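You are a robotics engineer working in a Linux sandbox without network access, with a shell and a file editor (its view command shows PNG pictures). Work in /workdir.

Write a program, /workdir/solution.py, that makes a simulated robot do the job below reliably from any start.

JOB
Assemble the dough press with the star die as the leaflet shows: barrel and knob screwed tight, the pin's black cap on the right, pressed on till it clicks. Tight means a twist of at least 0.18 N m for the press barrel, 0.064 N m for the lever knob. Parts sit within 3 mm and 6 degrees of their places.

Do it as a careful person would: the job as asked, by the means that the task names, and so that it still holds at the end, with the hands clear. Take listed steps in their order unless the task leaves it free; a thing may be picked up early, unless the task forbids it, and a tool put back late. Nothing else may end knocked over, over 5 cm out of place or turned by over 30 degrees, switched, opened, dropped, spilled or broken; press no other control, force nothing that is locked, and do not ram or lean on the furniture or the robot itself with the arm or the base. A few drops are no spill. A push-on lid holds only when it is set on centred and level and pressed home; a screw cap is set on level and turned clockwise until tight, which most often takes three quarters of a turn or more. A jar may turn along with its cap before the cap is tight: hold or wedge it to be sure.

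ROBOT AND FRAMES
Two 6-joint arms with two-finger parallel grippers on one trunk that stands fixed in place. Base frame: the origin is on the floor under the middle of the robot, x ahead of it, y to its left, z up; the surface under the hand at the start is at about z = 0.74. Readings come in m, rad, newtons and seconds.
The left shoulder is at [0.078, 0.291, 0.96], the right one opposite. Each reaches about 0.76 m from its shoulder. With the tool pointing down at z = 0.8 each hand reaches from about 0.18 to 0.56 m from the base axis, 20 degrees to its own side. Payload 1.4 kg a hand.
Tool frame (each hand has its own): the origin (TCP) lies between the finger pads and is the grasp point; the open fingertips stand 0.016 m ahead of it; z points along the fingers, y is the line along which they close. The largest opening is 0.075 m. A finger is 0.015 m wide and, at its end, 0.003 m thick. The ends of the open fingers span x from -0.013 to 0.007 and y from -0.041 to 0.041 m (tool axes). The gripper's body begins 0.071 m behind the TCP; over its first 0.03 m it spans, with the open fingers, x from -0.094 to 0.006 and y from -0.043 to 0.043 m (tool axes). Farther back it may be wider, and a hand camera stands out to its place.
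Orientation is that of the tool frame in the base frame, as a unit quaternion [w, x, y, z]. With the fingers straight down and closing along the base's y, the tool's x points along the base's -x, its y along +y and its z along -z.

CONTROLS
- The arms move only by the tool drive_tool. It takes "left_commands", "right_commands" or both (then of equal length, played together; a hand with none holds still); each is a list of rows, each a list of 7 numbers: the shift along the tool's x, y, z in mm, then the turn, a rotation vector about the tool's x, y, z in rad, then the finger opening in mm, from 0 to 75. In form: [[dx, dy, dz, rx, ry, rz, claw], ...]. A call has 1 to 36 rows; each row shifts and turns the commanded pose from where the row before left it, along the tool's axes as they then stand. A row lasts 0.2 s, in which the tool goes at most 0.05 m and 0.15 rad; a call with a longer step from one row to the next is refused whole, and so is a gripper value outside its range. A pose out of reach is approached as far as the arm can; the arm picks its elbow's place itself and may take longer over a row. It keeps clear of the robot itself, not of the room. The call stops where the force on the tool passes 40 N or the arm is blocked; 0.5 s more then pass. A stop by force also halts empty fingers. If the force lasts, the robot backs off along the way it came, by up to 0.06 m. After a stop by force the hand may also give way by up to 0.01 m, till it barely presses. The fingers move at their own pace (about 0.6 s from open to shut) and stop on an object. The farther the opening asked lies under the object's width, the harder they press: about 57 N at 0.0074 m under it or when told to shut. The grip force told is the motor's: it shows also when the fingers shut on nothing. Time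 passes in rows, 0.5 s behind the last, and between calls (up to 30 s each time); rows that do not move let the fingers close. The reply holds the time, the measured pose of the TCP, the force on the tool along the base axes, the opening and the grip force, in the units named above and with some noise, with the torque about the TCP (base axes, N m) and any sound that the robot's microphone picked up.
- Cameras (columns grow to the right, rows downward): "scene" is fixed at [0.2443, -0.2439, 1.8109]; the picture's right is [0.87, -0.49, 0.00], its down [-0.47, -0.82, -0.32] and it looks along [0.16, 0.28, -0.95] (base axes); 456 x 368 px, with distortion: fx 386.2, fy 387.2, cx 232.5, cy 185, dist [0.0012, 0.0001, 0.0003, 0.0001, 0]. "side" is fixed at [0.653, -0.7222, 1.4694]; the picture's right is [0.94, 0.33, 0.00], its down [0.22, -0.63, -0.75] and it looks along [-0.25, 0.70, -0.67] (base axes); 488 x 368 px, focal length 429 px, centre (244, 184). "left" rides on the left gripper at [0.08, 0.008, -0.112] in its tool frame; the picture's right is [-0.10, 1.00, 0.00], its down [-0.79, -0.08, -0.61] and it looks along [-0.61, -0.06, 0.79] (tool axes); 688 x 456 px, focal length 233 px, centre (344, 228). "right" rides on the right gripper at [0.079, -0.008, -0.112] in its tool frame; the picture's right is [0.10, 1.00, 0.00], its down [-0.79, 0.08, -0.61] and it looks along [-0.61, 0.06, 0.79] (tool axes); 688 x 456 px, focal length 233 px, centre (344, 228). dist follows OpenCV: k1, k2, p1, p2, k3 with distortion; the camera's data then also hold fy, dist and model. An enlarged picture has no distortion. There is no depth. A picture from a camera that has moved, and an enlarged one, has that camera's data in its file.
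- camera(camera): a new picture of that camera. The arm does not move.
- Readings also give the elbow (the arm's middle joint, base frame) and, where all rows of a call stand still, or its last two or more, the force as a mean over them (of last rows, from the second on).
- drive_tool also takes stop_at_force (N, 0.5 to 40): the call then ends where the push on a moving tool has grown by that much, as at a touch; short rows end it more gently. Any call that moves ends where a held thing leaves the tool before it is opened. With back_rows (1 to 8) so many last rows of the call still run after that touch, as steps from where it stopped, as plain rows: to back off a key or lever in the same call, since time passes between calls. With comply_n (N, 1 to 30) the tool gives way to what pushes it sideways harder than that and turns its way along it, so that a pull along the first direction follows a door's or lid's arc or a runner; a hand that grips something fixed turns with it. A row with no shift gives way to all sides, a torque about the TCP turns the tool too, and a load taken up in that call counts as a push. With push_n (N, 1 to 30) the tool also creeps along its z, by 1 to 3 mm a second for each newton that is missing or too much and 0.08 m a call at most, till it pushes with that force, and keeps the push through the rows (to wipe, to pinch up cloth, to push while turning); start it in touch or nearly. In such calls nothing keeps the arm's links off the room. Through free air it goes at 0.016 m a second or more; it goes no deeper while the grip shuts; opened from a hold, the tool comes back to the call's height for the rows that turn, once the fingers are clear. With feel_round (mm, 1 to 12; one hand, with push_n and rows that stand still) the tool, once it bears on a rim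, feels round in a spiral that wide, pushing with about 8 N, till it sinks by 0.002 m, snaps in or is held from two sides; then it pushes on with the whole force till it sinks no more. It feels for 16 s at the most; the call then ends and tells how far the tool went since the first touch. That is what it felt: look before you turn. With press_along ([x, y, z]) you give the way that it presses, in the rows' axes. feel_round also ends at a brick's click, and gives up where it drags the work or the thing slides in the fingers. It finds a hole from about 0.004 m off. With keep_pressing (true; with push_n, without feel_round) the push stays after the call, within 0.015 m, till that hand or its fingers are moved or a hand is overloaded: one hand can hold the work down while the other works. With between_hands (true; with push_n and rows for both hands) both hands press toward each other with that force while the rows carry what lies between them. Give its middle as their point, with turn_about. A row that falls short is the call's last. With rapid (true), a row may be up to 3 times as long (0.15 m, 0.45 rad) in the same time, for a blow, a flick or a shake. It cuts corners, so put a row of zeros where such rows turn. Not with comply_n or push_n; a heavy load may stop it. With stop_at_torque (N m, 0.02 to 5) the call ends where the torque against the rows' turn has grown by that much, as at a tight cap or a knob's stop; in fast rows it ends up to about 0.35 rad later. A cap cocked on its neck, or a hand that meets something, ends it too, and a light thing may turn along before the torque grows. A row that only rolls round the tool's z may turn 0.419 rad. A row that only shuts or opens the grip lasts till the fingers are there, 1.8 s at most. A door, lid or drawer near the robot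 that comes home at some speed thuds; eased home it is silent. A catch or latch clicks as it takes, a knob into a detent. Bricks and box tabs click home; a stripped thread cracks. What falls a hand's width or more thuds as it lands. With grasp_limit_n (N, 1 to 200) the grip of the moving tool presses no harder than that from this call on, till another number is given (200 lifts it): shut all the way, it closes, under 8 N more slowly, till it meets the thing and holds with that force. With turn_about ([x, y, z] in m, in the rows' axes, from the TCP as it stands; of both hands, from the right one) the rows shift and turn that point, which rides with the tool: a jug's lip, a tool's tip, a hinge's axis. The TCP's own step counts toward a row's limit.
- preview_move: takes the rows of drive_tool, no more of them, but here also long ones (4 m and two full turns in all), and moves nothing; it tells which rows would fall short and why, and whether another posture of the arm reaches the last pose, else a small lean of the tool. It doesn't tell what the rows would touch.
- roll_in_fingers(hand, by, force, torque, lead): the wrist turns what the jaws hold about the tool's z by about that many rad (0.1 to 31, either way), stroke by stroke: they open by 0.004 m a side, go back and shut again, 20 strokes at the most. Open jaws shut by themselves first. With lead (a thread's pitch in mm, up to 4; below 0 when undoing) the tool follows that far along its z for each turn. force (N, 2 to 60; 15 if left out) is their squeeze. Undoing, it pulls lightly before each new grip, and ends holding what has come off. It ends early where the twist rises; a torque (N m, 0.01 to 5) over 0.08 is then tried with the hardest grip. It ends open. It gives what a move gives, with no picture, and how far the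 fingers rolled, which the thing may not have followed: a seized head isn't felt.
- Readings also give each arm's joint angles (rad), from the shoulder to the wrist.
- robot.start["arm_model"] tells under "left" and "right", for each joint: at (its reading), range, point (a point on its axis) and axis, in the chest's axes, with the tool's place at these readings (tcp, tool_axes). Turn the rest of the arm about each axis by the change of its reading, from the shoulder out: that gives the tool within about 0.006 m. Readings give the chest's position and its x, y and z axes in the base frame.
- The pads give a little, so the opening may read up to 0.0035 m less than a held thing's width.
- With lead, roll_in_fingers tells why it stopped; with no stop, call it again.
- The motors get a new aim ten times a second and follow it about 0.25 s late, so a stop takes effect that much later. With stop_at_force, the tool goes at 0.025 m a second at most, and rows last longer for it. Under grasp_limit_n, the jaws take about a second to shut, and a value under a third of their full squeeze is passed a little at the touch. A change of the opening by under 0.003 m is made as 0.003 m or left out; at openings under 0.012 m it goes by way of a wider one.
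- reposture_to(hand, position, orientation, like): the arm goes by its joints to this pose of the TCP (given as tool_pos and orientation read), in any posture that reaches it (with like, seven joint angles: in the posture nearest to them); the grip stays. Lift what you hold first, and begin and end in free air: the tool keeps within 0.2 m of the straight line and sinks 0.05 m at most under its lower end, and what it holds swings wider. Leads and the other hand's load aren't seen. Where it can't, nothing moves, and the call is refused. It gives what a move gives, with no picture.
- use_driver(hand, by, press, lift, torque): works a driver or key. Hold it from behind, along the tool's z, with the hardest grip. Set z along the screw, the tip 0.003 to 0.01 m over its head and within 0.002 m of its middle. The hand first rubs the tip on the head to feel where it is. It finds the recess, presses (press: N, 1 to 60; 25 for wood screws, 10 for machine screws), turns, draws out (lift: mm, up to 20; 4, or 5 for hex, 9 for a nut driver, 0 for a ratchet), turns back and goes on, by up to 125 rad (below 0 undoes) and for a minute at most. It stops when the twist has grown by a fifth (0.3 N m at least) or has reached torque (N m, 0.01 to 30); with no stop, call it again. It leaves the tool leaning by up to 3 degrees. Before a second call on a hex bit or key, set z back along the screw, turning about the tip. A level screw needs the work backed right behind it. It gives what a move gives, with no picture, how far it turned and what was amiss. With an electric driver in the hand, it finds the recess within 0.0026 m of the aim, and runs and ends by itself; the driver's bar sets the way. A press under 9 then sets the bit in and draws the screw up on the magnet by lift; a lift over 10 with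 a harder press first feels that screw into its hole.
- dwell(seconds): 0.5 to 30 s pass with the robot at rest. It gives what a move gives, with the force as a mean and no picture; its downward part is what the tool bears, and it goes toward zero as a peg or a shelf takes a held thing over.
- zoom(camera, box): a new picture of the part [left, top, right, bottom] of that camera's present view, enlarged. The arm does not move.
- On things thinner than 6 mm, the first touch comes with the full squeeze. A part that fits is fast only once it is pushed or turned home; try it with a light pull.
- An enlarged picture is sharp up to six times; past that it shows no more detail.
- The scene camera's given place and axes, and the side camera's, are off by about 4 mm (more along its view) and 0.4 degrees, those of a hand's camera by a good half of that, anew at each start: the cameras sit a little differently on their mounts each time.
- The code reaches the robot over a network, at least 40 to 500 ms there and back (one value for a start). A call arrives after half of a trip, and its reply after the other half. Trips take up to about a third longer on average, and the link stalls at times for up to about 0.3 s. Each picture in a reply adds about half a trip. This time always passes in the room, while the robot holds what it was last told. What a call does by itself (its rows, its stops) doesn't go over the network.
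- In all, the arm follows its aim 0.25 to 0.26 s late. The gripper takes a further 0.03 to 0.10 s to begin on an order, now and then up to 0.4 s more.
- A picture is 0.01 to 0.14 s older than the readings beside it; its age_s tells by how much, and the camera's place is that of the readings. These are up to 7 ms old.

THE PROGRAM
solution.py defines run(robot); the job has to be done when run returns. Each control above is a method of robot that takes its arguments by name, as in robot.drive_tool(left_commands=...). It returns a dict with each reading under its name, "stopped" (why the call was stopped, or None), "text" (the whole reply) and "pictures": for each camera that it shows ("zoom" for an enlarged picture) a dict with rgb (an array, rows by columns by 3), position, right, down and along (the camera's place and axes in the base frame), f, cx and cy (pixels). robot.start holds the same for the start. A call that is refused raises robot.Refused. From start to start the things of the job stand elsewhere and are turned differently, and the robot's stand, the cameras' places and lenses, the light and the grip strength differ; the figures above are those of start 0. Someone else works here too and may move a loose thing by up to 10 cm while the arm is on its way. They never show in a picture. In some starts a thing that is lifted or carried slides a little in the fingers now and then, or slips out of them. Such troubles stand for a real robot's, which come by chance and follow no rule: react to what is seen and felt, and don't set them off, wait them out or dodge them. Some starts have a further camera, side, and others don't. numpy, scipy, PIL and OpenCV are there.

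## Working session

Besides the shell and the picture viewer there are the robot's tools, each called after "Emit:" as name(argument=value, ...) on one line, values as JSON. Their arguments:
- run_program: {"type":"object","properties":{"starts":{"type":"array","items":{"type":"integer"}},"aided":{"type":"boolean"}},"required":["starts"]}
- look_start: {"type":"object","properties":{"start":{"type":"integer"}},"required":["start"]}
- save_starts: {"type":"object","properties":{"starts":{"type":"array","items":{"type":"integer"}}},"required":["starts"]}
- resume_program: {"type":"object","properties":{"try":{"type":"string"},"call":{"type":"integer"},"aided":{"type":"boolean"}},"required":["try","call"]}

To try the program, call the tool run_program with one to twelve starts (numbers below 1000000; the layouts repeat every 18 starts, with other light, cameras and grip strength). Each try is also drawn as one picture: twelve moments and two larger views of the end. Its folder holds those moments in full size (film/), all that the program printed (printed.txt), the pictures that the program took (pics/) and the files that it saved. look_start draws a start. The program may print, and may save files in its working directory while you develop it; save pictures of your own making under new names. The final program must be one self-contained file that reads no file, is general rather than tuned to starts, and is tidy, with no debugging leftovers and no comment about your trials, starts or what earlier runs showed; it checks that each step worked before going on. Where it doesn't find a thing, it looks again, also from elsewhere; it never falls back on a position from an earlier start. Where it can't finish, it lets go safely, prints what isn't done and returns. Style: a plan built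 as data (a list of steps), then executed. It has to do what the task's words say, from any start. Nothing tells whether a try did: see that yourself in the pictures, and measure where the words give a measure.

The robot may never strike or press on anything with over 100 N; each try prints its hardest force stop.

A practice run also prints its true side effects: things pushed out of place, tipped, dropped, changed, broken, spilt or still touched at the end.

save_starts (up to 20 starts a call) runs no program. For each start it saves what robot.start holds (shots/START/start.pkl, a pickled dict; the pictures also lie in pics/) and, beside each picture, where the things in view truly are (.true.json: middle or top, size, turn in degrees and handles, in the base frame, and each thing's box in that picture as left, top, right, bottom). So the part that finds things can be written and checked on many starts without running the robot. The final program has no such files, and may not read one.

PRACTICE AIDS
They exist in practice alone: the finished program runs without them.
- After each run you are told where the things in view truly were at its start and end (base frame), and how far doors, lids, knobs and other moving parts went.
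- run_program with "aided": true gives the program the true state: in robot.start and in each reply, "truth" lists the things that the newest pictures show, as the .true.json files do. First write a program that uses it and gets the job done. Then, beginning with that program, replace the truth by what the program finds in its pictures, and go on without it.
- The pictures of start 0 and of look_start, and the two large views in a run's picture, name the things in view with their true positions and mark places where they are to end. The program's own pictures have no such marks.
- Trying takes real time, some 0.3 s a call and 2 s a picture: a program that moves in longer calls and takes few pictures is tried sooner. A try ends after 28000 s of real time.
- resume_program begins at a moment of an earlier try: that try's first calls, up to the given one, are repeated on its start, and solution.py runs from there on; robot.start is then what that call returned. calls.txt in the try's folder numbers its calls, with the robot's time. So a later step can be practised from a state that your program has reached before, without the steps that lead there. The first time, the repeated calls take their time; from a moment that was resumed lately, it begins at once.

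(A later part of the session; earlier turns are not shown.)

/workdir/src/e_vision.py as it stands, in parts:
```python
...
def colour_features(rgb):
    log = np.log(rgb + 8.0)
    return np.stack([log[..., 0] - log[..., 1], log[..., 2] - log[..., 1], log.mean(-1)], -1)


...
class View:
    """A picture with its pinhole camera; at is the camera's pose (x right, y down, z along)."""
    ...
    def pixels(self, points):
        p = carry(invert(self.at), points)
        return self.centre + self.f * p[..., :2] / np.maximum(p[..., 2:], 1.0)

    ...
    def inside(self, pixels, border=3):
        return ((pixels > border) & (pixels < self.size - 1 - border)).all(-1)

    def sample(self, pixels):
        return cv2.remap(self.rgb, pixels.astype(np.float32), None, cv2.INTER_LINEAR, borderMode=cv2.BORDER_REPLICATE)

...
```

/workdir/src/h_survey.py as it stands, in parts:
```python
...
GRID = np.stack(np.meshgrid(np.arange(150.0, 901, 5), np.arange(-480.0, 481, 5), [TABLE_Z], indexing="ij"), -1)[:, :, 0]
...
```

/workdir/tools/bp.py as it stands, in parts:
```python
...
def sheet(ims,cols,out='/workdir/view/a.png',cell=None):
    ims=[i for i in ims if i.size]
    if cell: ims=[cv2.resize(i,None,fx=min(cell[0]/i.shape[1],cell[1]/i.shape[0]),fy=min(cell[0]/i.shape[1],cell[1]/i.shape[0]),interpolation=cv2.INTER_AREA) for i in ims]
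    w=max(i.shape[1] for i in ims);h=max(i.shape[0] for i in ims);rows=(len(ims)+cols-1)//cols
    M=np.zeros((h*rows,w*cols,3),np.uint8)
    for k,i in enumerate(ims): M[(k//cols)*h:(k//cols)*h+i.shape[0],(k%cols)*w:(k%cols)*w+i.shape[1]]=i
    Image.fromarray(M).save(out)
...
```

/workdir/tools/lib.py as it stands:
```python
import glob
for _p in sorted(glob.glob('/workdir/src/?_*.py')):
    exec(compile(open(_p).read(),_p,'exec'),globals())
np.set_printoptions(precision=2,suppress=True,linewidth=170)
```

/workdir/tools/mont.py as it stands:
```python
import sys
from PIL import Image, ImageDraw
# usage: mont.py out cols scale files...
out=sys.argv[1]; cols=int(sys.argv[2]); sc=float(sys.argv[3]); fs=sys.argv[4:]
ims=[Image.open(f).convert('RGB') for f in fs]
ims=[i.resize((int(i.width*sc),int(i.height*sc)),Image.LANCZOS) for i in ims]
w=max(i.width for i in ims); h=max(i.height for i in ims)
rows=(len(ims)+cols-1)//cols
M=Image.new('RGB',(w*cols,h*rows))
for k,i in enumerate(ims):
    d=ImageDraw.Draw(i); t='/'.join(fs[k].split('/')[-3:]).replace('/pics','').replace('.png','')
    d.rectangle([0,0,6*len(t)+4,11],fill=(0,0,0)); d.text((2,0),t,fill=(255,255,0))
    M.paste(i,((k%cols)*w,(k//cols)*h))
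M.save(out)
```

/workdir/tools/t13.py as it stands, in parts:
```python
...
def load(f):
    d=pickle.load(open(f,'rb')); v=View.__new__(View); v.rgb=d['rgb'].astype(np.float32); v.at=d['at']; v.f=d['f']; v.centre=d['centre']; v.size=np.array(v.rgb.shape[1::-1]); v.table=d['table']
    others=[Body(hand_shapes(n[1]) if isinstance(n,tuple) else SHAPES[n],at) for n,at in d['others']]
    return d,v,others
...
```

View /workdir/view/a.png

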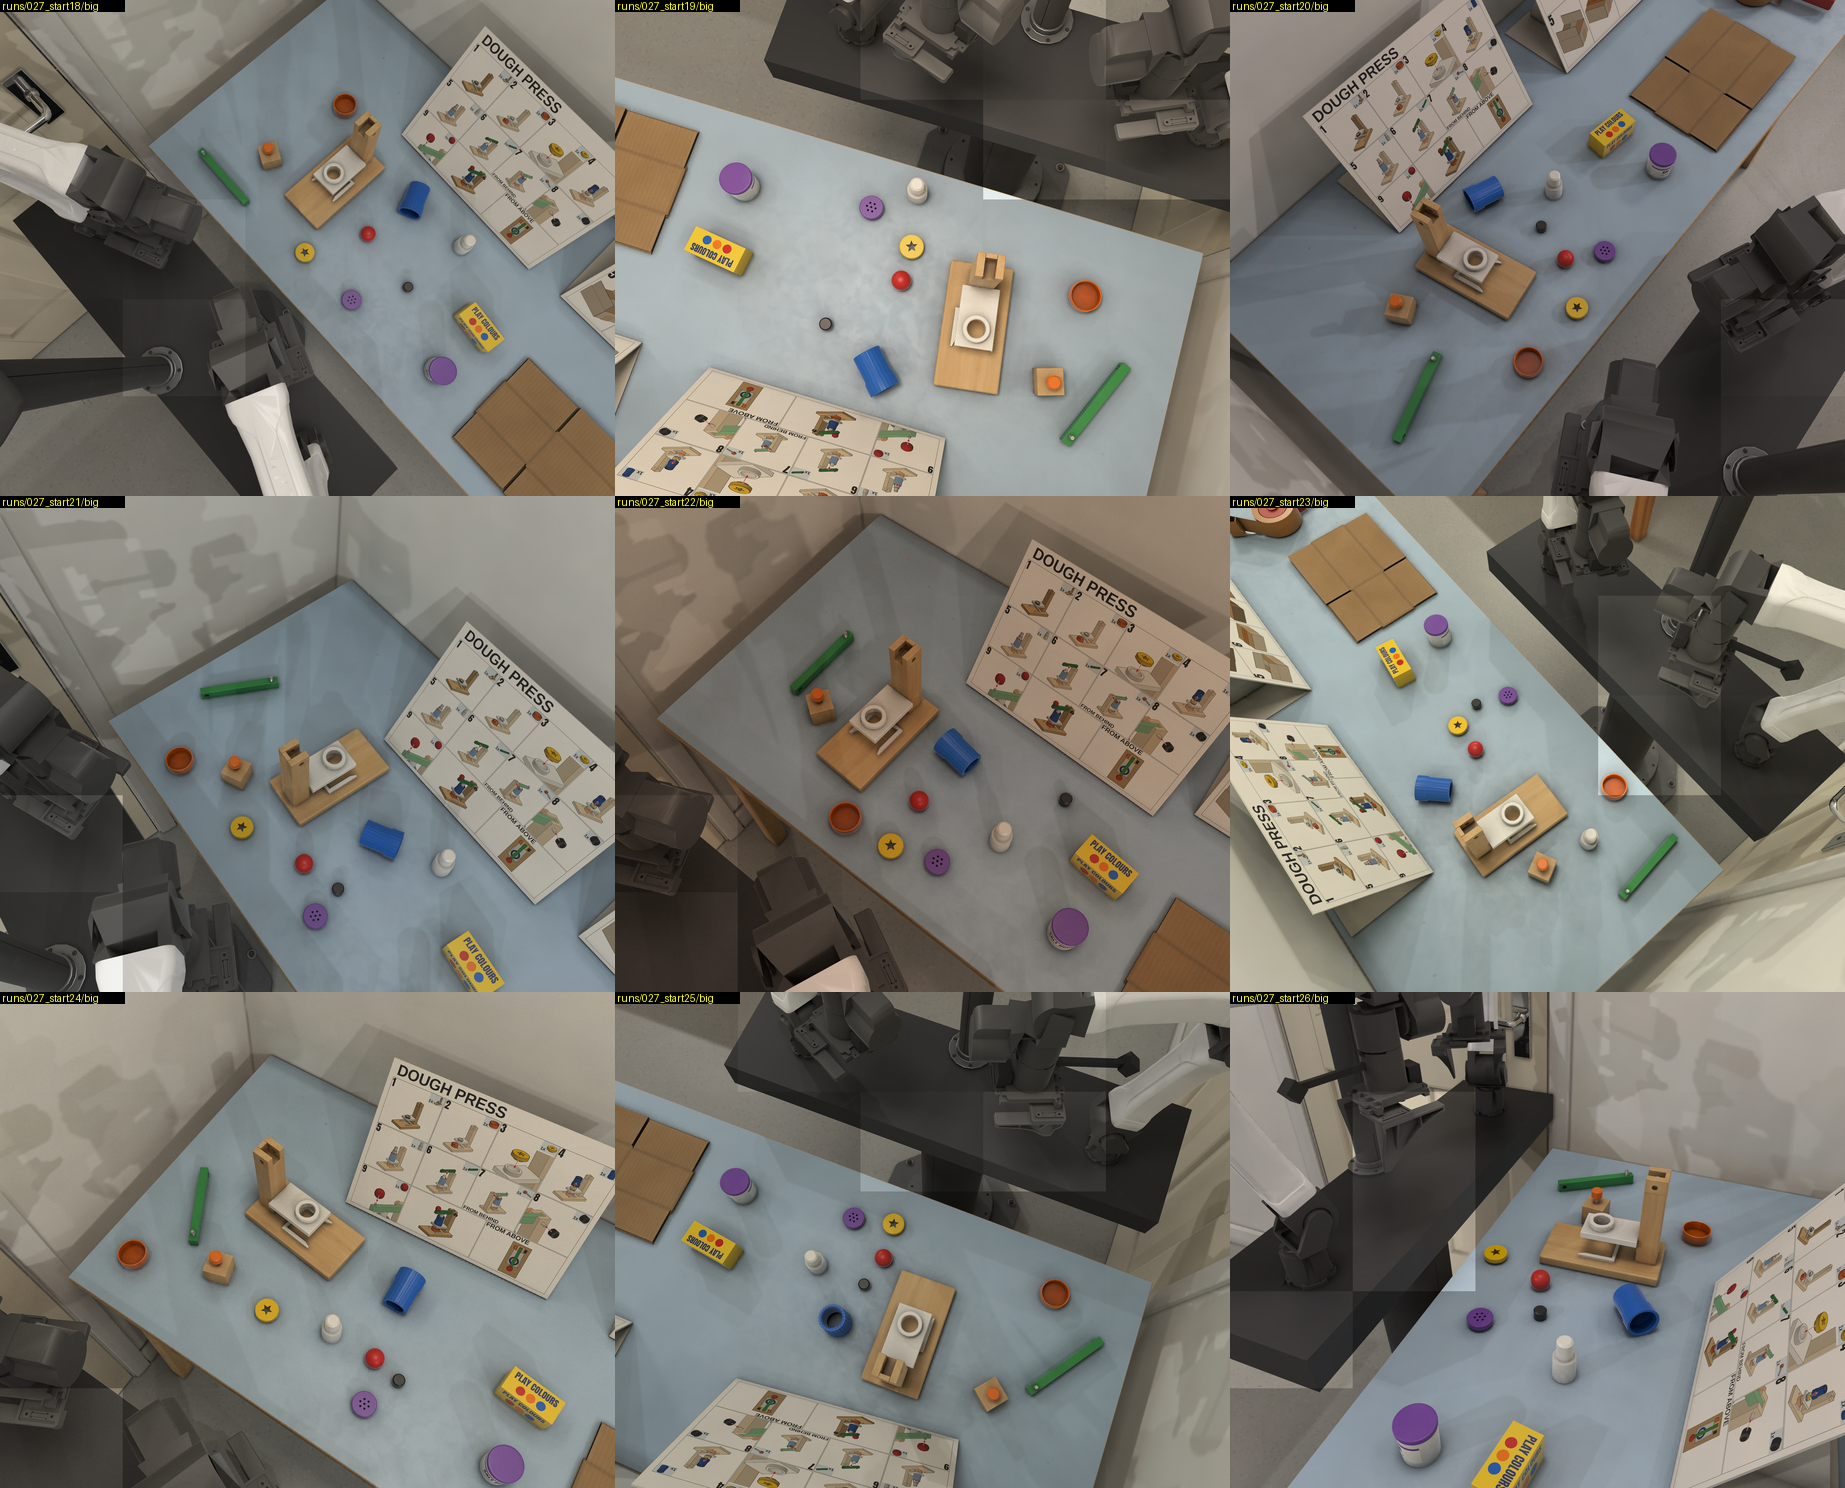

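Emit:
run_program(starts=[27,28,29,30,31,32,33,34,35], aided=true)

```text
start 27: the program ran to its end; ended at 9 s after 27 calls; force stops 0; side effects: none; picture: runs/028_start27/film.png
truly, at the start (base frame, m): press stand middle [0.517, 0.052, 0.837], turned -82.0 degrees; catch dish middle [0.347, 0.351, 0.751], turned 46.0 degrees; star die middle [0.396, -0.153, 0.747], turned 57.0 degrees; press piston middle [0.284, 0.005, 0.777], turned 74.0 degrees; press lever middle [0.451, 0.186, 0.756], turned -78.0 degrees; pivot pin middle [0.321, 0.077, 0.78], turned 75.0 degrees; press barrel middle [0.559, -0.122, 0.766], turned 112.0 degrees; pin cap middle [0.421, -0.255, 0.749], turned 124.0 degrees; lever knob middle [0.475, -0.099, 0.757], turned 34.0 degrees; pin block middle [0.321, 0.077, 0.762], turned -105.0 degrees; noodle die middle [0.328, -0.15, 0.747], turned 90.0 degrees; salt dough tub middle [0.358, -0.38, 0.771], turned -78.0 degrees; play colour box middle [0.483, -0.375, 0.765], turned -97.0 degrees
truly, at the end (base frame, m): press stand middle [0.517, 0.052, 0.837], turned -82.0 degrees; catch dish middle [0.347, 0.351, 0.751], turned 46.0 degrees; star die middle [0.396, -0.153, 0.747], turned 57.0 degrees; press piston middle [0.284, 0.005, 0.777], turned 74.0 degrees; press lever middle [0.451, 0.186, 0.756], turned -78.0 degrees; pivot pin middle [0.321, 0.077, 0.78], turned 75.0 degrees; press barrel middle [0.559, -0.122, 0.766], turned 112.0 degrees; pin cap middle [0.421, -0.255, 0.749], turned 124.0 degrees; lever knob middle [0.475, -0.099, 0.757], turned 34.0 degrees; noodle die middle [0.328, -0.15, 0.747], turned 90.0 degrees; pin block middle [0.321, 0.077, 0.762], turned -105.0 degrees; door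 lever middle [0.088, 0.522, 1.021], turned to -0.0 degrees (shut 0.0, open 40.0); salt dough tub middle [0.358, -0.38, 0.771], turned -78.0 degrees
truly, parts that move: door lever turns from 0 (shut) to 40 (open) degrees: -0 at the start, -0 to -0 on the way, -0 at the end

start 28: the program ran to its end; ended at 12 s after 27 calls; force stops 0; side effects: none; picture: runs/028_start28/film.png
truly, at the start (base frame, m): press stand middle [0.548, 0.019, 0.837], turned -94.0 degrees; catch dish middle [0.372, 0.138, 0.751], turned -45.0 degrees; star die middle [0.449, -0.094, 0.747], turned 28.0 degrees; press piston middle [0.534, -0.192, 0.777], turned 168.0 degrees; press lever middle [0.44, 0.239, 0.756], turned 88.0 degrees; pivot pin middle [0.499, 0.138, 0.78], turned 70.0 degrees; press barrel middle [0.605, -0.143, 0.766], turned 90.0 degrees; pin cap middle [0.44, -0.268, 0.749], turned 177.0 degrees; lever knob middle [0.346, -0.033, 0.757], turned 173.0 degrees; noodle die middle [0.378, -0.2, 0.747], turned 90.0 degrees; pin block middle [0.499, 0.138, 0.762], turned -110.0 degrees; salt dough tub middle [0.408, -0.43, 0.771], turned -78.0 degrees; play colour box middle [0.533, -0.425, 0.765], turned -97.0 degrees
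truly, at the end (base frame, m): press stand middle [0.548, 0.019, 0.837], turned -94.0 degrees; catch dish middle [0.372, 0.138, 0.751], turned -45.0 degrees; star die middle [0.449, -0.094, 0.747], turned 28.0 degrees; press piston middle [0.534, -0.192, 0.777], turned 168.0 degrees; press lever middle [0.44, 0.239, 0.756], turned 88.0 degrees; pivot pin middle [0.499, 0.138, 0.78], turned 70.0 degrees; press barrel middle [0.605, -0.143, 0.766], turned 90.0 degrees; pin cap middle [0.44, -0.268, 0.749], turned 177.0 degrees; lever knob middle [0.346, -0.033, 0.757], turned 173.0 degrees; noodle die middle [0.378, -0.2, 0.747], turned 90.0 degrees; door middle [-0.15, 0.472, 0.999], turned to 0.0 degrees (shut 0.0, open 100.0)
truly, parts that move: door turns from 0 (shut) to 100 (open) degrees: 0 at the start, 0 to 0 on the way, 0 at the end

start 29: the program ran to its end; ended at 11 s after 27 calls; force stops 0; side effects: none; picture: runs/028_start29/film.png
truly, at the start (base frame, m): press stand middle [0.511, 0.023, 0.837], turned -84.0 degrees; catch dish middle [0.385, 0.173, 0.751], turned -62.0 degrees; star die middle [0.34, -0.063, 0.747], turned -60.0 degrees; press piston middle [0.564, -0.326, 0.777], turned 24.0 degrees; press lever middle [0.451, 0.299, 0.756], turned -49.0 degrees; pivot pin middle [0.484, 0.159, 0.78], turned 94.0 degrees; press barrel middle [0.591, -0.108, 0.766], turned 88.0 degrees; pin cap middle [0.418, -0.129, 0.749], turned 172.0 degrees; lever knob middle [0.506, -0.11, 0.757], turned -57.0 degrees; salt dough tub middle [0.408, -0.43, 0.771], turned -78.0 degrees; brown carton left bottom flap middle [0.373, -0.615, 0.748], turned to 0.0 degrees (shut 90.0, open 0.0); brown carton front bottom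 flap middle [0.369, -0.645, 0.742], turned to 0.0 degrees (shut 90.0, open 0.0); brown carton left wall middle [0.453, -0.615, 0.748], turned to 2.0 degrees (shut 90.0, open 0.0); play colour box middle [0.533, -0.425, 0.765], turned -97.0 degrees; pin block middle [0.484, 0.159, 0.762], turned -86.0 degrees; brown carton middle [0.453, -0.645, 0.742], turned -90.0 degrees
truly, at the end (base frame, m): press stand middle [0.511, 0.023, 0.837], turned -84.0 degrees; catch dish middle [0.385, 0.173, 0.751], turned -62.0 degrees; star die middle [0.34, -0.063, 0.747], turned -60.0 degrees; press piston middle [0.564, -0.326, 0.777], turned 24.0 degrees; press lever middle [0.451, 0.299, 0.756], turned -49.0 degrees; pivot pin middle [0.484, 0.159, 0.78], turned 94.0 degrees; press barrel middle [0.591, -0.108, 0.766], turned 88.0 degrees; pin cap middle [0.418, -0.129, 0.749], turned 172.0 degrees; lever knob middle [0.506, -0.11, 0.757], turned -57.0 degrees; door lever middle [0.138, 0.472, 1.021], turned to -0.0 degrees (shut 0.0, open 40.0); noodle die middle [0.378, -0.2, 0.747], turned 90.0 degrees; door middle [-0.15, 0.472, 0.999], turned to 0.0 degrees (shut 0.0, open 100.0)
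truly, parts that move: brown carton left bottom flap turns from 90 (shut) to 0 (open) degrees: 0 at the start, 0 to 0 on the way, 0 at the end; brown carton front bottom flap turns from 90 (shut) to 0 (open) degrees: 0 at the start, 0 to 0 on the way, 0 at the end; brown carton left wall turns from 90 (shut) to 0 (open) degrees: 2 at the start, 2 to 2 on the way, 2 at the end; door lever turns from 0 (shut) to 40 (open) degrees: -0 at the start, -0 to -0 on the way, -0 at the end; door turns from 0 (shut) to 100 (open) degrees: 0 at the start, 0 to 0 on the way, 0 at the end

start 30: the program ran to its end; ended at 11 s after 27 calls; force stops 0; side effects: none; picture: runs/028_start30/film.png
truly, at the start (base frame, m): press stand middle [0.402, 0.056, 0.837], turned 81.0 degrees; catch dish middle [0.452, 0.224, 0.751], turned 60.0 degrees; star die middle [0.393, -0.147, 0.747], turned 114.0 degrees; press piston middle [0.56, -0.06, 0.777], turned -54.0 degrees; press lever middle [0.52, 0.347, 0.756], turned 129.0 degrees; pivot pin middle [0.574, 0.111, 0.78], turned 109.0 degrees; press barrel middle [0.582, 0.019, 0.766], turned -91.0 degrees; pin cap middle [0.526, -0.195, 0.749], turned -148.0 degrees; lever knob middle [0.435, -0.072, 0.757], turned -63.0 degrees; salt dough tub middle [0.358, -0.38, 0.771], turned -78.0 degrees; brown carton left bottom flap middle [0.323, -0.565, 0.748], turned to 0.0 degrees (shut 90.0, open 0.0); brown carton front bottom flap middle [0.319, -0.595, 0.742], turned to 0.0 degrees (shut 90.0, open 0.0); brown carton left wall middle [0.403, -0.565, 0.748], turned to 2.0 degrees (shut 90.0, open 0.0); play colour box middle [0.483, -0.375, 0.765], turned -97.0 degrees; brown carton middle [0.403,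 -0.595, 0.742], turned -90.0 degrees; brown carton left top flap middle [0.483, -0.565, 0.748], turned to 0.0 degrees (shut 90.0, open 0.0)
truly, at the end (base frame, m): press stand middle [0.402, 0.056, 0.837], turned 81.0 degrees; catch dish middle [0.452, 0.224, 0.751], turned 60.0 degrees; star die middle [0.393, -0.147, 0.747], turned 114.0 degrees; press piston middle [0.56, -0.06, 0.777], turned -54.0 degrees; press lever middle [0.52, 0.347, 0.756], turned 129.0 degrees; pivot pin middle [0.574, 0.111, 0.78], turned 109.0 degrees; press barrel middle [0.582, 0.019, 0.766], turned -91.0 degrees; pin cap middle [0.526, -0.195, 0.749], turned -148.0 degrees; lever knob middle [0.435, -0.072, 0.757], turned -63.0 degrees; noodle die middle [0.328, -0.15, 0.747], turned 90.0 degrees; salt dough tub middle [0.358, -0.38, 0.771], turned -78.0 degrees
truly, parts that move: brown carton left bottom flap turns from 90 (shut) to 0 (open) degrees: 0 at the start, 0 to 0 on the way, 0 at the end; brown carton front bottom flap turns from 90 (shut) to 0 (open) degrees: 0 at the start, 0 to 0 on the way, 0 at the end; brown carton left wall turns from 90 (shut) to 0 (open) degrees: 2 at the start, 2 to 2 on the way, 2 at the end; brown carton left top flap turns from 90 (shut) to 0 (open) degrees: 0 at the start, 0 to 0 on the way, 0 at the end

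start 31: the program ran to its end; ended at 6 s after 27 calls; force stops 0; side effects: none; picture: runs/028_start31/film.png
truly, at the start (base frame, m): 
truly, at the end (base frame, m):

start 32: the program ran to its end; ended at 19 s after 27 calls; force stops 0; side effects: none; picture: runs/028_start32/film.png
truly, at the start (base frame, m): 
truly, at the end (base frame, m):

start 33: the program ran to its end; ended at 11 s after 27 calls; force stops 0; side effects: none; picture: runs/028_start33/film.png
truly, at the start (base frame, m): press stand middle [0.505, 0.033, 0.837], turned -96.0 degrees; catch dish middle [0.274, 0.172, 0.751], turned -170.0 degrees; star die middle [0.327, 0.019, 0.747], turned 74.0 degrees; press piston middle [0.362, -0.107, 0.777], turned 90.0 degrees; press lever middle [0.387, 0.285, 0.756], turned 81.0 degrees; pivot pin middle [0.576, 0.145, 0.78], turned 97.0 degrees; press barrel middle [0.545, -0.099, 0.766], turned 151.0 degrees; pin cap middle [0.456, -0.22, 0.749], turned 176.0 degrees; lever knob middle [0.421, -0.076, 0.757], turned -6.0 degrees; noodle die middle [0.328, -0.2, 0.747], turned 90.0 degrees; pin block middle [0.576, 0.145, 0.762], turned -83.0 degrees; salt dough tub middle [0.358, -0.43, 0.771], turned -78.0 degrees; door lever middle [0.088, 0.472, 1.021], turned to -0.0 degrees (shut 0.0, open 40.0); play colour box middle [0.483, -0.425, 0.765], turned -97.0 degrees
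truly, at the end (base frame, m): press stand middle [0.505, 0.033, 0.837], turned -96.0 degrees; catch dish middle [0.274, 0.172, 0.751], turned -170.0 degrees; star die middle [0.327, 0.019, 0.747], turned 74.0 degrees; press piston middle [0.362, -0.107, 0.777], turned 90.0 degrees; press lever middle [0.387, 0.285, 0.756], turned 81.0 degrees; pivot pin middle [0.576, 0.145, 0.78], turned 97.0 degrees; press barrel middle [0.545, -0.099, 0.766], turned 151.0 degrees; pin cap middle [0.456, -0.22, 0.749], turned 176.0 degrees; lever knob middle [0.421, -0.076, 0.757], turned -6.0 degrees; door lever middle [0.088, 0.472, 1.021], turned to -0.0 degrees (shut 0.0, open 40.0); noodle die middle [0.328, -0.2, 0.747], turned 90.0 degrees; door middle [-0.2, 0.472, 0.999], turned to 0.0 degrees (shut 0.0, open 100.0); salt dough tub middle [0.358, -0.43, 0.771], turned -78.0 degrees
truly, parts that move: door lever turns from 0 (shut) to 40 (open) degrees: -0 at the start, -0 to -0 on the way, -0 at the end; door turns from 0 (shut) to 100 (open) degrees: 0 at the start, 0 to 0 on the way, 0 at the end

start 34: the program ran to its end; ended at 14 s after 27 calls; force stops 0; side effects: none; picture: runs/028_start34/film.png
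truly, at the start (base frame, m): press stand middle [0.61, 0.077, 0.837], turned -1.0 degrees; catch dish middle [0.489, 0.098, 0.751], turned 107.0 degrees; star die middle [0.474, -0.061, 0.747], turned 105.0 degrees; press piston middle [0.355, 0.04, 0.777], turned 30.0 degrees; press lever middle [0.546, 0.296, 0.756], turned -89.0 degrees; pivot pin middle [0.414, 0.129, 0.78], turned 101.0 degrees; press barrel middle [0.625, -0.156, 0.766], turned 106.0 degrees; pin cap middle [0.32, -0.188, 0.749], turned 132.0 degrees; lever knob middle [0.473, -0.149, 0.757], turned 31.0 degrees; noodle die middle [0.378, -0.2, 0.747], turned 90.0 degrees; pin block middle [0.414, 0.129, 0.762], turned -79.0 degrees; door lever middle [0.139, 0.472, 1.021], turned to -0.0 degrees (shut 0.0, open 40.0); salt dough tub middle [0.408, -0.43, 0.771], turned -78.0 degrees
truly, at the end (base frame, m): press stand middle [0.61, 0.077, 0.837], turned -1.0 degrees; catch dish middle [0.489, 0.098, 0.751], turned 107.0 degrees; star die middle [0.474, -0.061, 0.747], turned 105.0 degrees; press piston middle [0.355, 0.04, 0.777], turned 30.0 degrees; press lever middle [0.546, 0.296, 0.756], turned -89.0 degrees; pivot pin middle [0.414, 0.129, 0.78], turned 101.0 degrees; press barrel middle [0.625, -0.156, 0.766], turned 106.0 degrees; pin cap middle [0.32, -0.188, 0.749], turned 132.0 degrees; lever knob middle [0.473, -0.149, 0.757], turned 31.0 degrees; door lever middle [0.139, 0.472, 1.021], turned to -0.0 degrees (shut 0.0, open 40.0); noodle die middle [0.378, -0.2, 0.747], turned 90.0 degrees; pin block middle [0.414, 0.129, 0.762], turned -79.0 degrees; door middle [-0.15, 0.472, 0.999], turned to 0.0 degrees (shut 0.0, open 100.0)
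truly, parts that move: door lever turns from 0 (shut) to 40 (open) degrees: -0 at the start, -0 to -0 on the way, -0 at the end; door turns from 0 (shut) to 100 (open) degrees: 0 at the start, 0 to 0 on the way, 0 at the end

start 35: the program ran to its end; ended at 9 s after 27 calls; force stops 0; side effects: none; picture: runs/028_start35/film.png
truly, at the start (base frame, m): press stand middle [0.463, 0.119, 0.837], turned -83.0 degrees; catch dish middle [0.481, 0.355, 0.751], turned -21.0 degrees; star die middle [0.319, 0.006, 0.747], turned -142.0 degrees; press piston middle [0.488, -0.187, 0.777], turned -177.0 degrees; press lever middle [0.619, 0.291, 0.756], turned 15.0 degrees; pivot pin middle [0.509, 0.276, 0.78], turned 78.0 degrees; press barrel middle [0.522, -0.066, 0.766], turned 14.0 degrees; pin cap middle [0.447, -0.033, 0.749], turned -180.0 degrees; lever knob middle [0.389, -0.044, 0.757], turned 174.0 degrees; salt dough tub middle [0.358, -0.33, 0.771], turned -78.0 degrees; brown carton left bottom flap middle [0.323, -0.515, 0.748], turned to 0.0 degrees (shut 90.0, open 0.0); brown carton front bottom flap middle [0.319, -0.545, 0.742], turned to 0.0 degrees (shut 90.0, open 0.0); brown carton left wall middle [0.403, -0.515, 0.748], turned to 2.0 degrees (shut 90.0, open 0.0); pin block middle [0.509, 0.276, 0.762], turned -102.0 degrees; play colour box middle [0.483, -0.325, 0.765], turned -97.0 degrees; brown carton left top flap middle [0.483, -0.515, 0.748], turned to 0.0 degrees (shut 90.0, open 0.0)
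truly, at the end (base frame, m): press stand middle [0.463, 0.119, 0.837], turned -83.0 degrees; catch dish middle [0.481, 0.355, 0.751], turned -21.0 degrees; star die middle [0.319, 0.006, 0.747], turned -142.0 degrees; press piston middle [0.488, -0.187, 0.777], turned -177.0 degrees; press lever middle [0.619, 0.291, 0.756], turned 15.0 degrees; pivot pin middle [0.509, 0.276, 0.78], turned 78.0 degrees; press barrel middle [0.522, -0.066, 0.766], turned 14.0 degrees; pin cap middle [0.447, -0.033, 0.749], turned -180.0 degrees; lever knob middle [0.389, -0.044, 0.757], turned 174.0 degrees; noodle die middle [0.328, -0.1, 0.747], turned 90.0 degrees; salt dough tub middle [0.358, -0.33, 0.771], turned -78.0 degrees
truly, parts that move: brown carton left bottom flap turns from 90 (shut) to 0 (open) degrees: 0 at the start, 0 to 0 on the way, 0 at the end; brown carton front bottom flap turns from 90 (shut) to 0 (open) degrees: 0 at the start, 0 to 0 on the way, 0 at the end; brown carton left wall turns from 90 (shut) to 0 (open) degrees: 2 at the start, 2 to 2 on the way, 2 at the end; brown carton left top flap turns from 90 (shut) to 0 (open) degrees: 0 at the start, 0 to 0 on the way, 0 at the end
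```

```bash
cd /workdir; python3 tools/mont.py view/a.png 3 0.27 runs/028_start*/big.png; python3 - <<'E'
import sys; sys.path.insert(0,'/workdir/tools')
from bp import *
for d in sorted(glob.glob('/workdir/runs/02[78]_*')):
    s=pickle.load(open(d+'/scan.pkl','rb')); out=[]
    for name,p in (('whole',s['whole']),('left',s['start']['pictures']['left']),('right',s['start']['pictures']['right'])):
        v=View(p); g=GRID[20:70:2,20:-30:2].reshape(-1,3); px=v.pixels(g); px=px[v.inside(px)]
        f=colour_features(v.sample(px[None])[0]); 
        out.append(f'{name} {v.table} {np.median(f,0)} {len(f)}')
    print(d[-7:],*out)
E
```

```text
start18 whole [-0.09  0.04  4.96] [-0.07  0.03  4.98] 1800 left [-0.09  0.05  5.02] [-0.08  0.05  5.03] 1790 right [-0.06  0.03  5.16] [-0.05  0.03  5.15] 1438
start19 whole [-0.15  0.1   5.05] [-0.03 -0.01  5.21] 1800 left [-0.15  0.1   5.05] [-0.04  0.01  5.26] 1797 right [-0.15  0.1   5.05] [-0.03 -0.01  5.23] 1428
start20 whole [-0.06  0.06  4.86] [-0.05  0.06  4.85] 1763 left [-0.1   0.06  4.87] [-0.09  0.06  4.79] 1789 right [-0.1   0.05  4.98] [-0.1   0.04  4.83] 1800
start21 whole [-0.11  0.05  4.89] [-0.1   0.05  4.86] 1636 left [-0.11  0.07  4.95] [-0.1   0.07  4.94] 1794 right [-0.09  0.06  5.01] [-0.08  0.05  4.93] 1433
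start22 whole [-0.15  0.1   5.05] [ 0.03 -0.04  4.75] 1720 left [-0.15  0.1   5.05] [-0.05 -0.01  5.03] 1712 right [-0.15  0.1   5.05] [ 0.   -0.01  4.79] 1475
start23 whole [-0.08  0.    5.27] [-0.08 -0.01  5.19] 1800 left [-0.15  0.1   5.05] [-0.06 -0.03  4.93] 1796 right [-0.15  0.1   5.05] [-0.04 -0.04  5.06] 1800
start24 whole [-0.08  0.01  4.99] [-0.06  0.    5.01] 1716 left [-0.11  0.05  5.02] [-0.1   0.04  5.  ] 1794 right [-0.11  0.03  5.22] [-0.11  0.02  5.18] 1432
start25 whole [-0.09  0.03  5.  ] [-0.08  0.02  4.97] 1800 left [-0.07  0.04  4.86] [-0.06  0.03  4.84] 1790 right [-0.09  0.05  5.09] [-0.08  0.04  5.04] 1800
start26 whole [-0.07  0.05  5.12] [-0.06  0.05  5.03] 1800 left [-0.06  0.03  5.13] [-0.06  0.03  5.07] 1792 right [-0.06  0.06  5.12] [-0.06  0.05  5.03] 1800
start27 whole [-0.11  0.02  4.97] [-0.1   0.02  4.98] 1800 left [-0.15  0.1   5.05] [-0.01 -0.04  4.9 ] 1797 right [-0.15  0.1   5.05] [-0.07 -0.02  4.74] 1800
start28 whole [-0.12  0.09  4.99] [-0.11  0.08  4.96] 1800 left [-0.1   0.06  4.8 ] [-0.09  0.05  4.71] 1795 right [-0.1   0.12  5.08] [-0.09  0.11  4.95] 1800
start29 whole [-0.09  0.03  5.04] [-0.08  0.02  4.96] 1631 left [-0.09  0.04  5.15] [-0.08  0.03  5.02] 1800 right [-0.08  0.04  5.08] [-0.08  0.02  4.89] 1417
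start30 whole [-0.1   0.07  4.88] [-0.09  0.06  4.87] 1800 left [-0.15  0.1   5.05] [-0.09 -0.09  4.83] 1790 right [-0.13  0.07  5.02] [-0.11  0.06  4.98] 1466
start31 whole [-0.07  0.05  4.95] [-0.06  0.05  4.88] 1800 left [-0.1   0.08  5.08] [-0.1   0.07  5.01] 1800 right [-0.13  0.06  5.18] [-0.12  0.06  5.03] 1800
start32 whole [-0.13  0.07  4.98] [-0.12  0.07  4.93] 1800 left [-0.11  0.06  5.15] [-0.1   0.05  5.1 ] 1794 right [-0.07  0.04  4.97] [-0.06  0.03  4.91] 1438
start33 whole [-0.09  0.03  4.9 ] [-0.08  0.02  4.93] 1800 left [-0.1   0.01  4.96] [-0.09 -0.    4.88] 1790 right [-0.08  0.01  5.05] [-0.07  0.    5.01] 1800
start34 whole [-0.11  0.05  4.98] [-0.1   0.04  4.92] 1800 left [-0.09  0.05  5.06] [-0.08  0.05  5.  ] 1800 right [-0.08  0.04  5.14] [-0.07  0.04  5.07] 1800
start35 whole [-0.1   0.05  4.93] [-0.09  0.05  4.9 ] 1532 left [-0.13  0.07  4.99] [-0.13  0.07  4.98] 1704 right [-0.14  0.07  4.78] [-0.13  0.06  4.69] 1440
```

View /workdir/view/a.png

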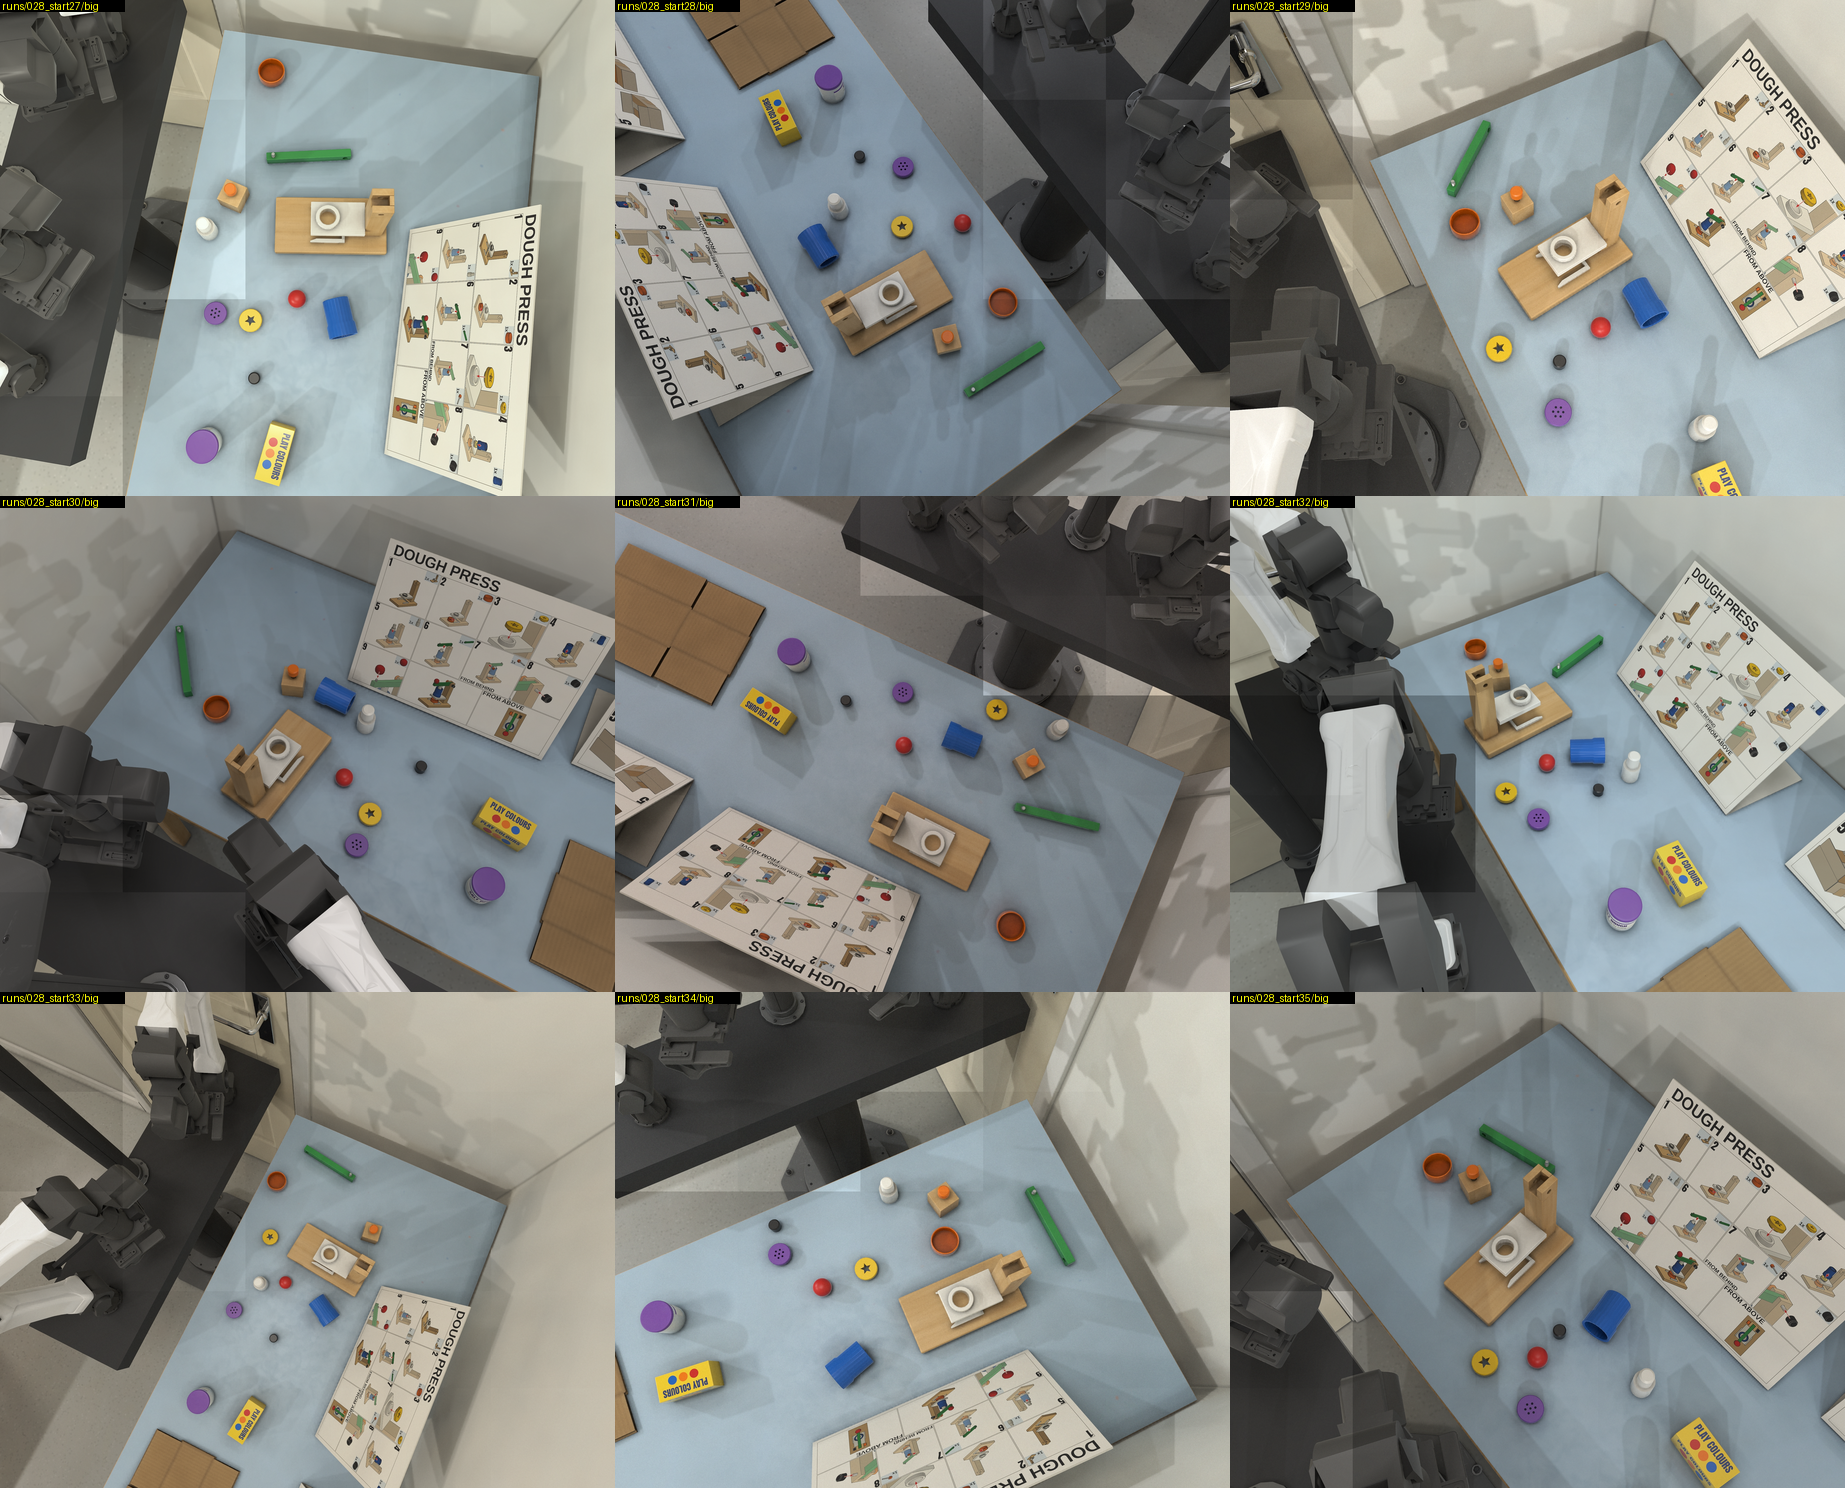

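```bash
cd /workdir; python3 - <<'E'
import sys; sys.path.insert(0,'/workdir/tools')
from bp import *
ims=[]
for d in sorted(glob.glob('/workdir/runs/02[78]_*')):
    s=pickle.load(open(d+'/scan.pkl','rb')); out=[]
    big=np.array(Image.open(d+'/big.png')); small=cv2.resize(big,None,fx=.2,fy=.2,interpolation=cv2.INTER_AREA)
    p=s['whole']; v=View(p); g=GRID[20:70:2,20:-30:2].reshape(-1,3); px=v.pixels(g); px=px[v.inside(px)]
    f=colour_features(v.sample(px[None])[0]); v.rgb=small.astype(np.float32); f2=colour_features(v.sample(px[None])[0])
    print(d[-7:],np.median(f,0),np.median(f2,0),np.percentile(f[:,1]-f[:,0],[20,50,80]))
    if d[-2:] in('19','22','27'): ims+=[p['rgb'],small,s['start']['pictures']['left']['rgb'][:368,100:556]]
sheet(ims,3)
E
```

```text
start18 [-0.07  0.03  4.98] [-0.07  0.03  4.95] [0.09 0.1  0.12]
start19 [-0.03 -0.01  5.21] [-0.03 -0.01  5.19] [0.01 0.03 0.04]
start20 [-0.05  0.06  4.85] [-0.06  0.05  4.84] [-0.07  0.11  0.12]
start21 [-0.1   0.05  4.86] [-0.1   0.05  4.88] [0.12 0.15 0.16]
start22 [ 0.03 -0.04  4.75] [ 0.03 -0.04  4.77] [-0.26 -0.07 -0.05]
start23 [-0.08 -0.01  5.19] [-0.08 -0.01  5.14] [0.05 0.07 0.08]
start24 [-0.06  0.    5.01] [-0.06  0.    5.02] [-0.06  0.07  0.08]
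start25 [-0.08  0.02  4.97] [-0.08  0.02  4.95] [0.08 0.1  0.11]
start26 [-0.06  0.05  5.03] [-0.07  0.05  4.96] [-0.31  0.11  0.13]
start27 [-0.1   0.02  4.98] [-0.1   0.02  5.23] [0.1  0.12 0.13]
start28 [-0.11  0.08  4.96] [-0.11  0.09  4.93] [0.05 0.2  0.21]
start29 [-0.08  0.02  4.96] [-0.08  0.02  5.15] [-0.09  0.11  0.12]
start30 [-0.09  0.06  4.87] [-0.09  0.06  4.88] [-0.05  0.15  0.16]
start31 [-0.06  0.05  4.88] [-0.06  0.05  4.87] [0.08 0.11 0.12]
start32 [-0.12  0.07  4.93] [-0.12  0.07  5.1 ] [-0.15  0.19  0.2 ]
start33 [-0.08  0.02  4.93] [-0.08  0.02  5.09] [0.09 0.11 0.12]
start34 [-0.1   0.04  4.92] [-0.09  0.04  5.16] [0.   0.14 0.16]
start35 [-0.09  0.05  4.9 ] [-0.09  0.05  4.92] [0.11 0.14 0.16]
```

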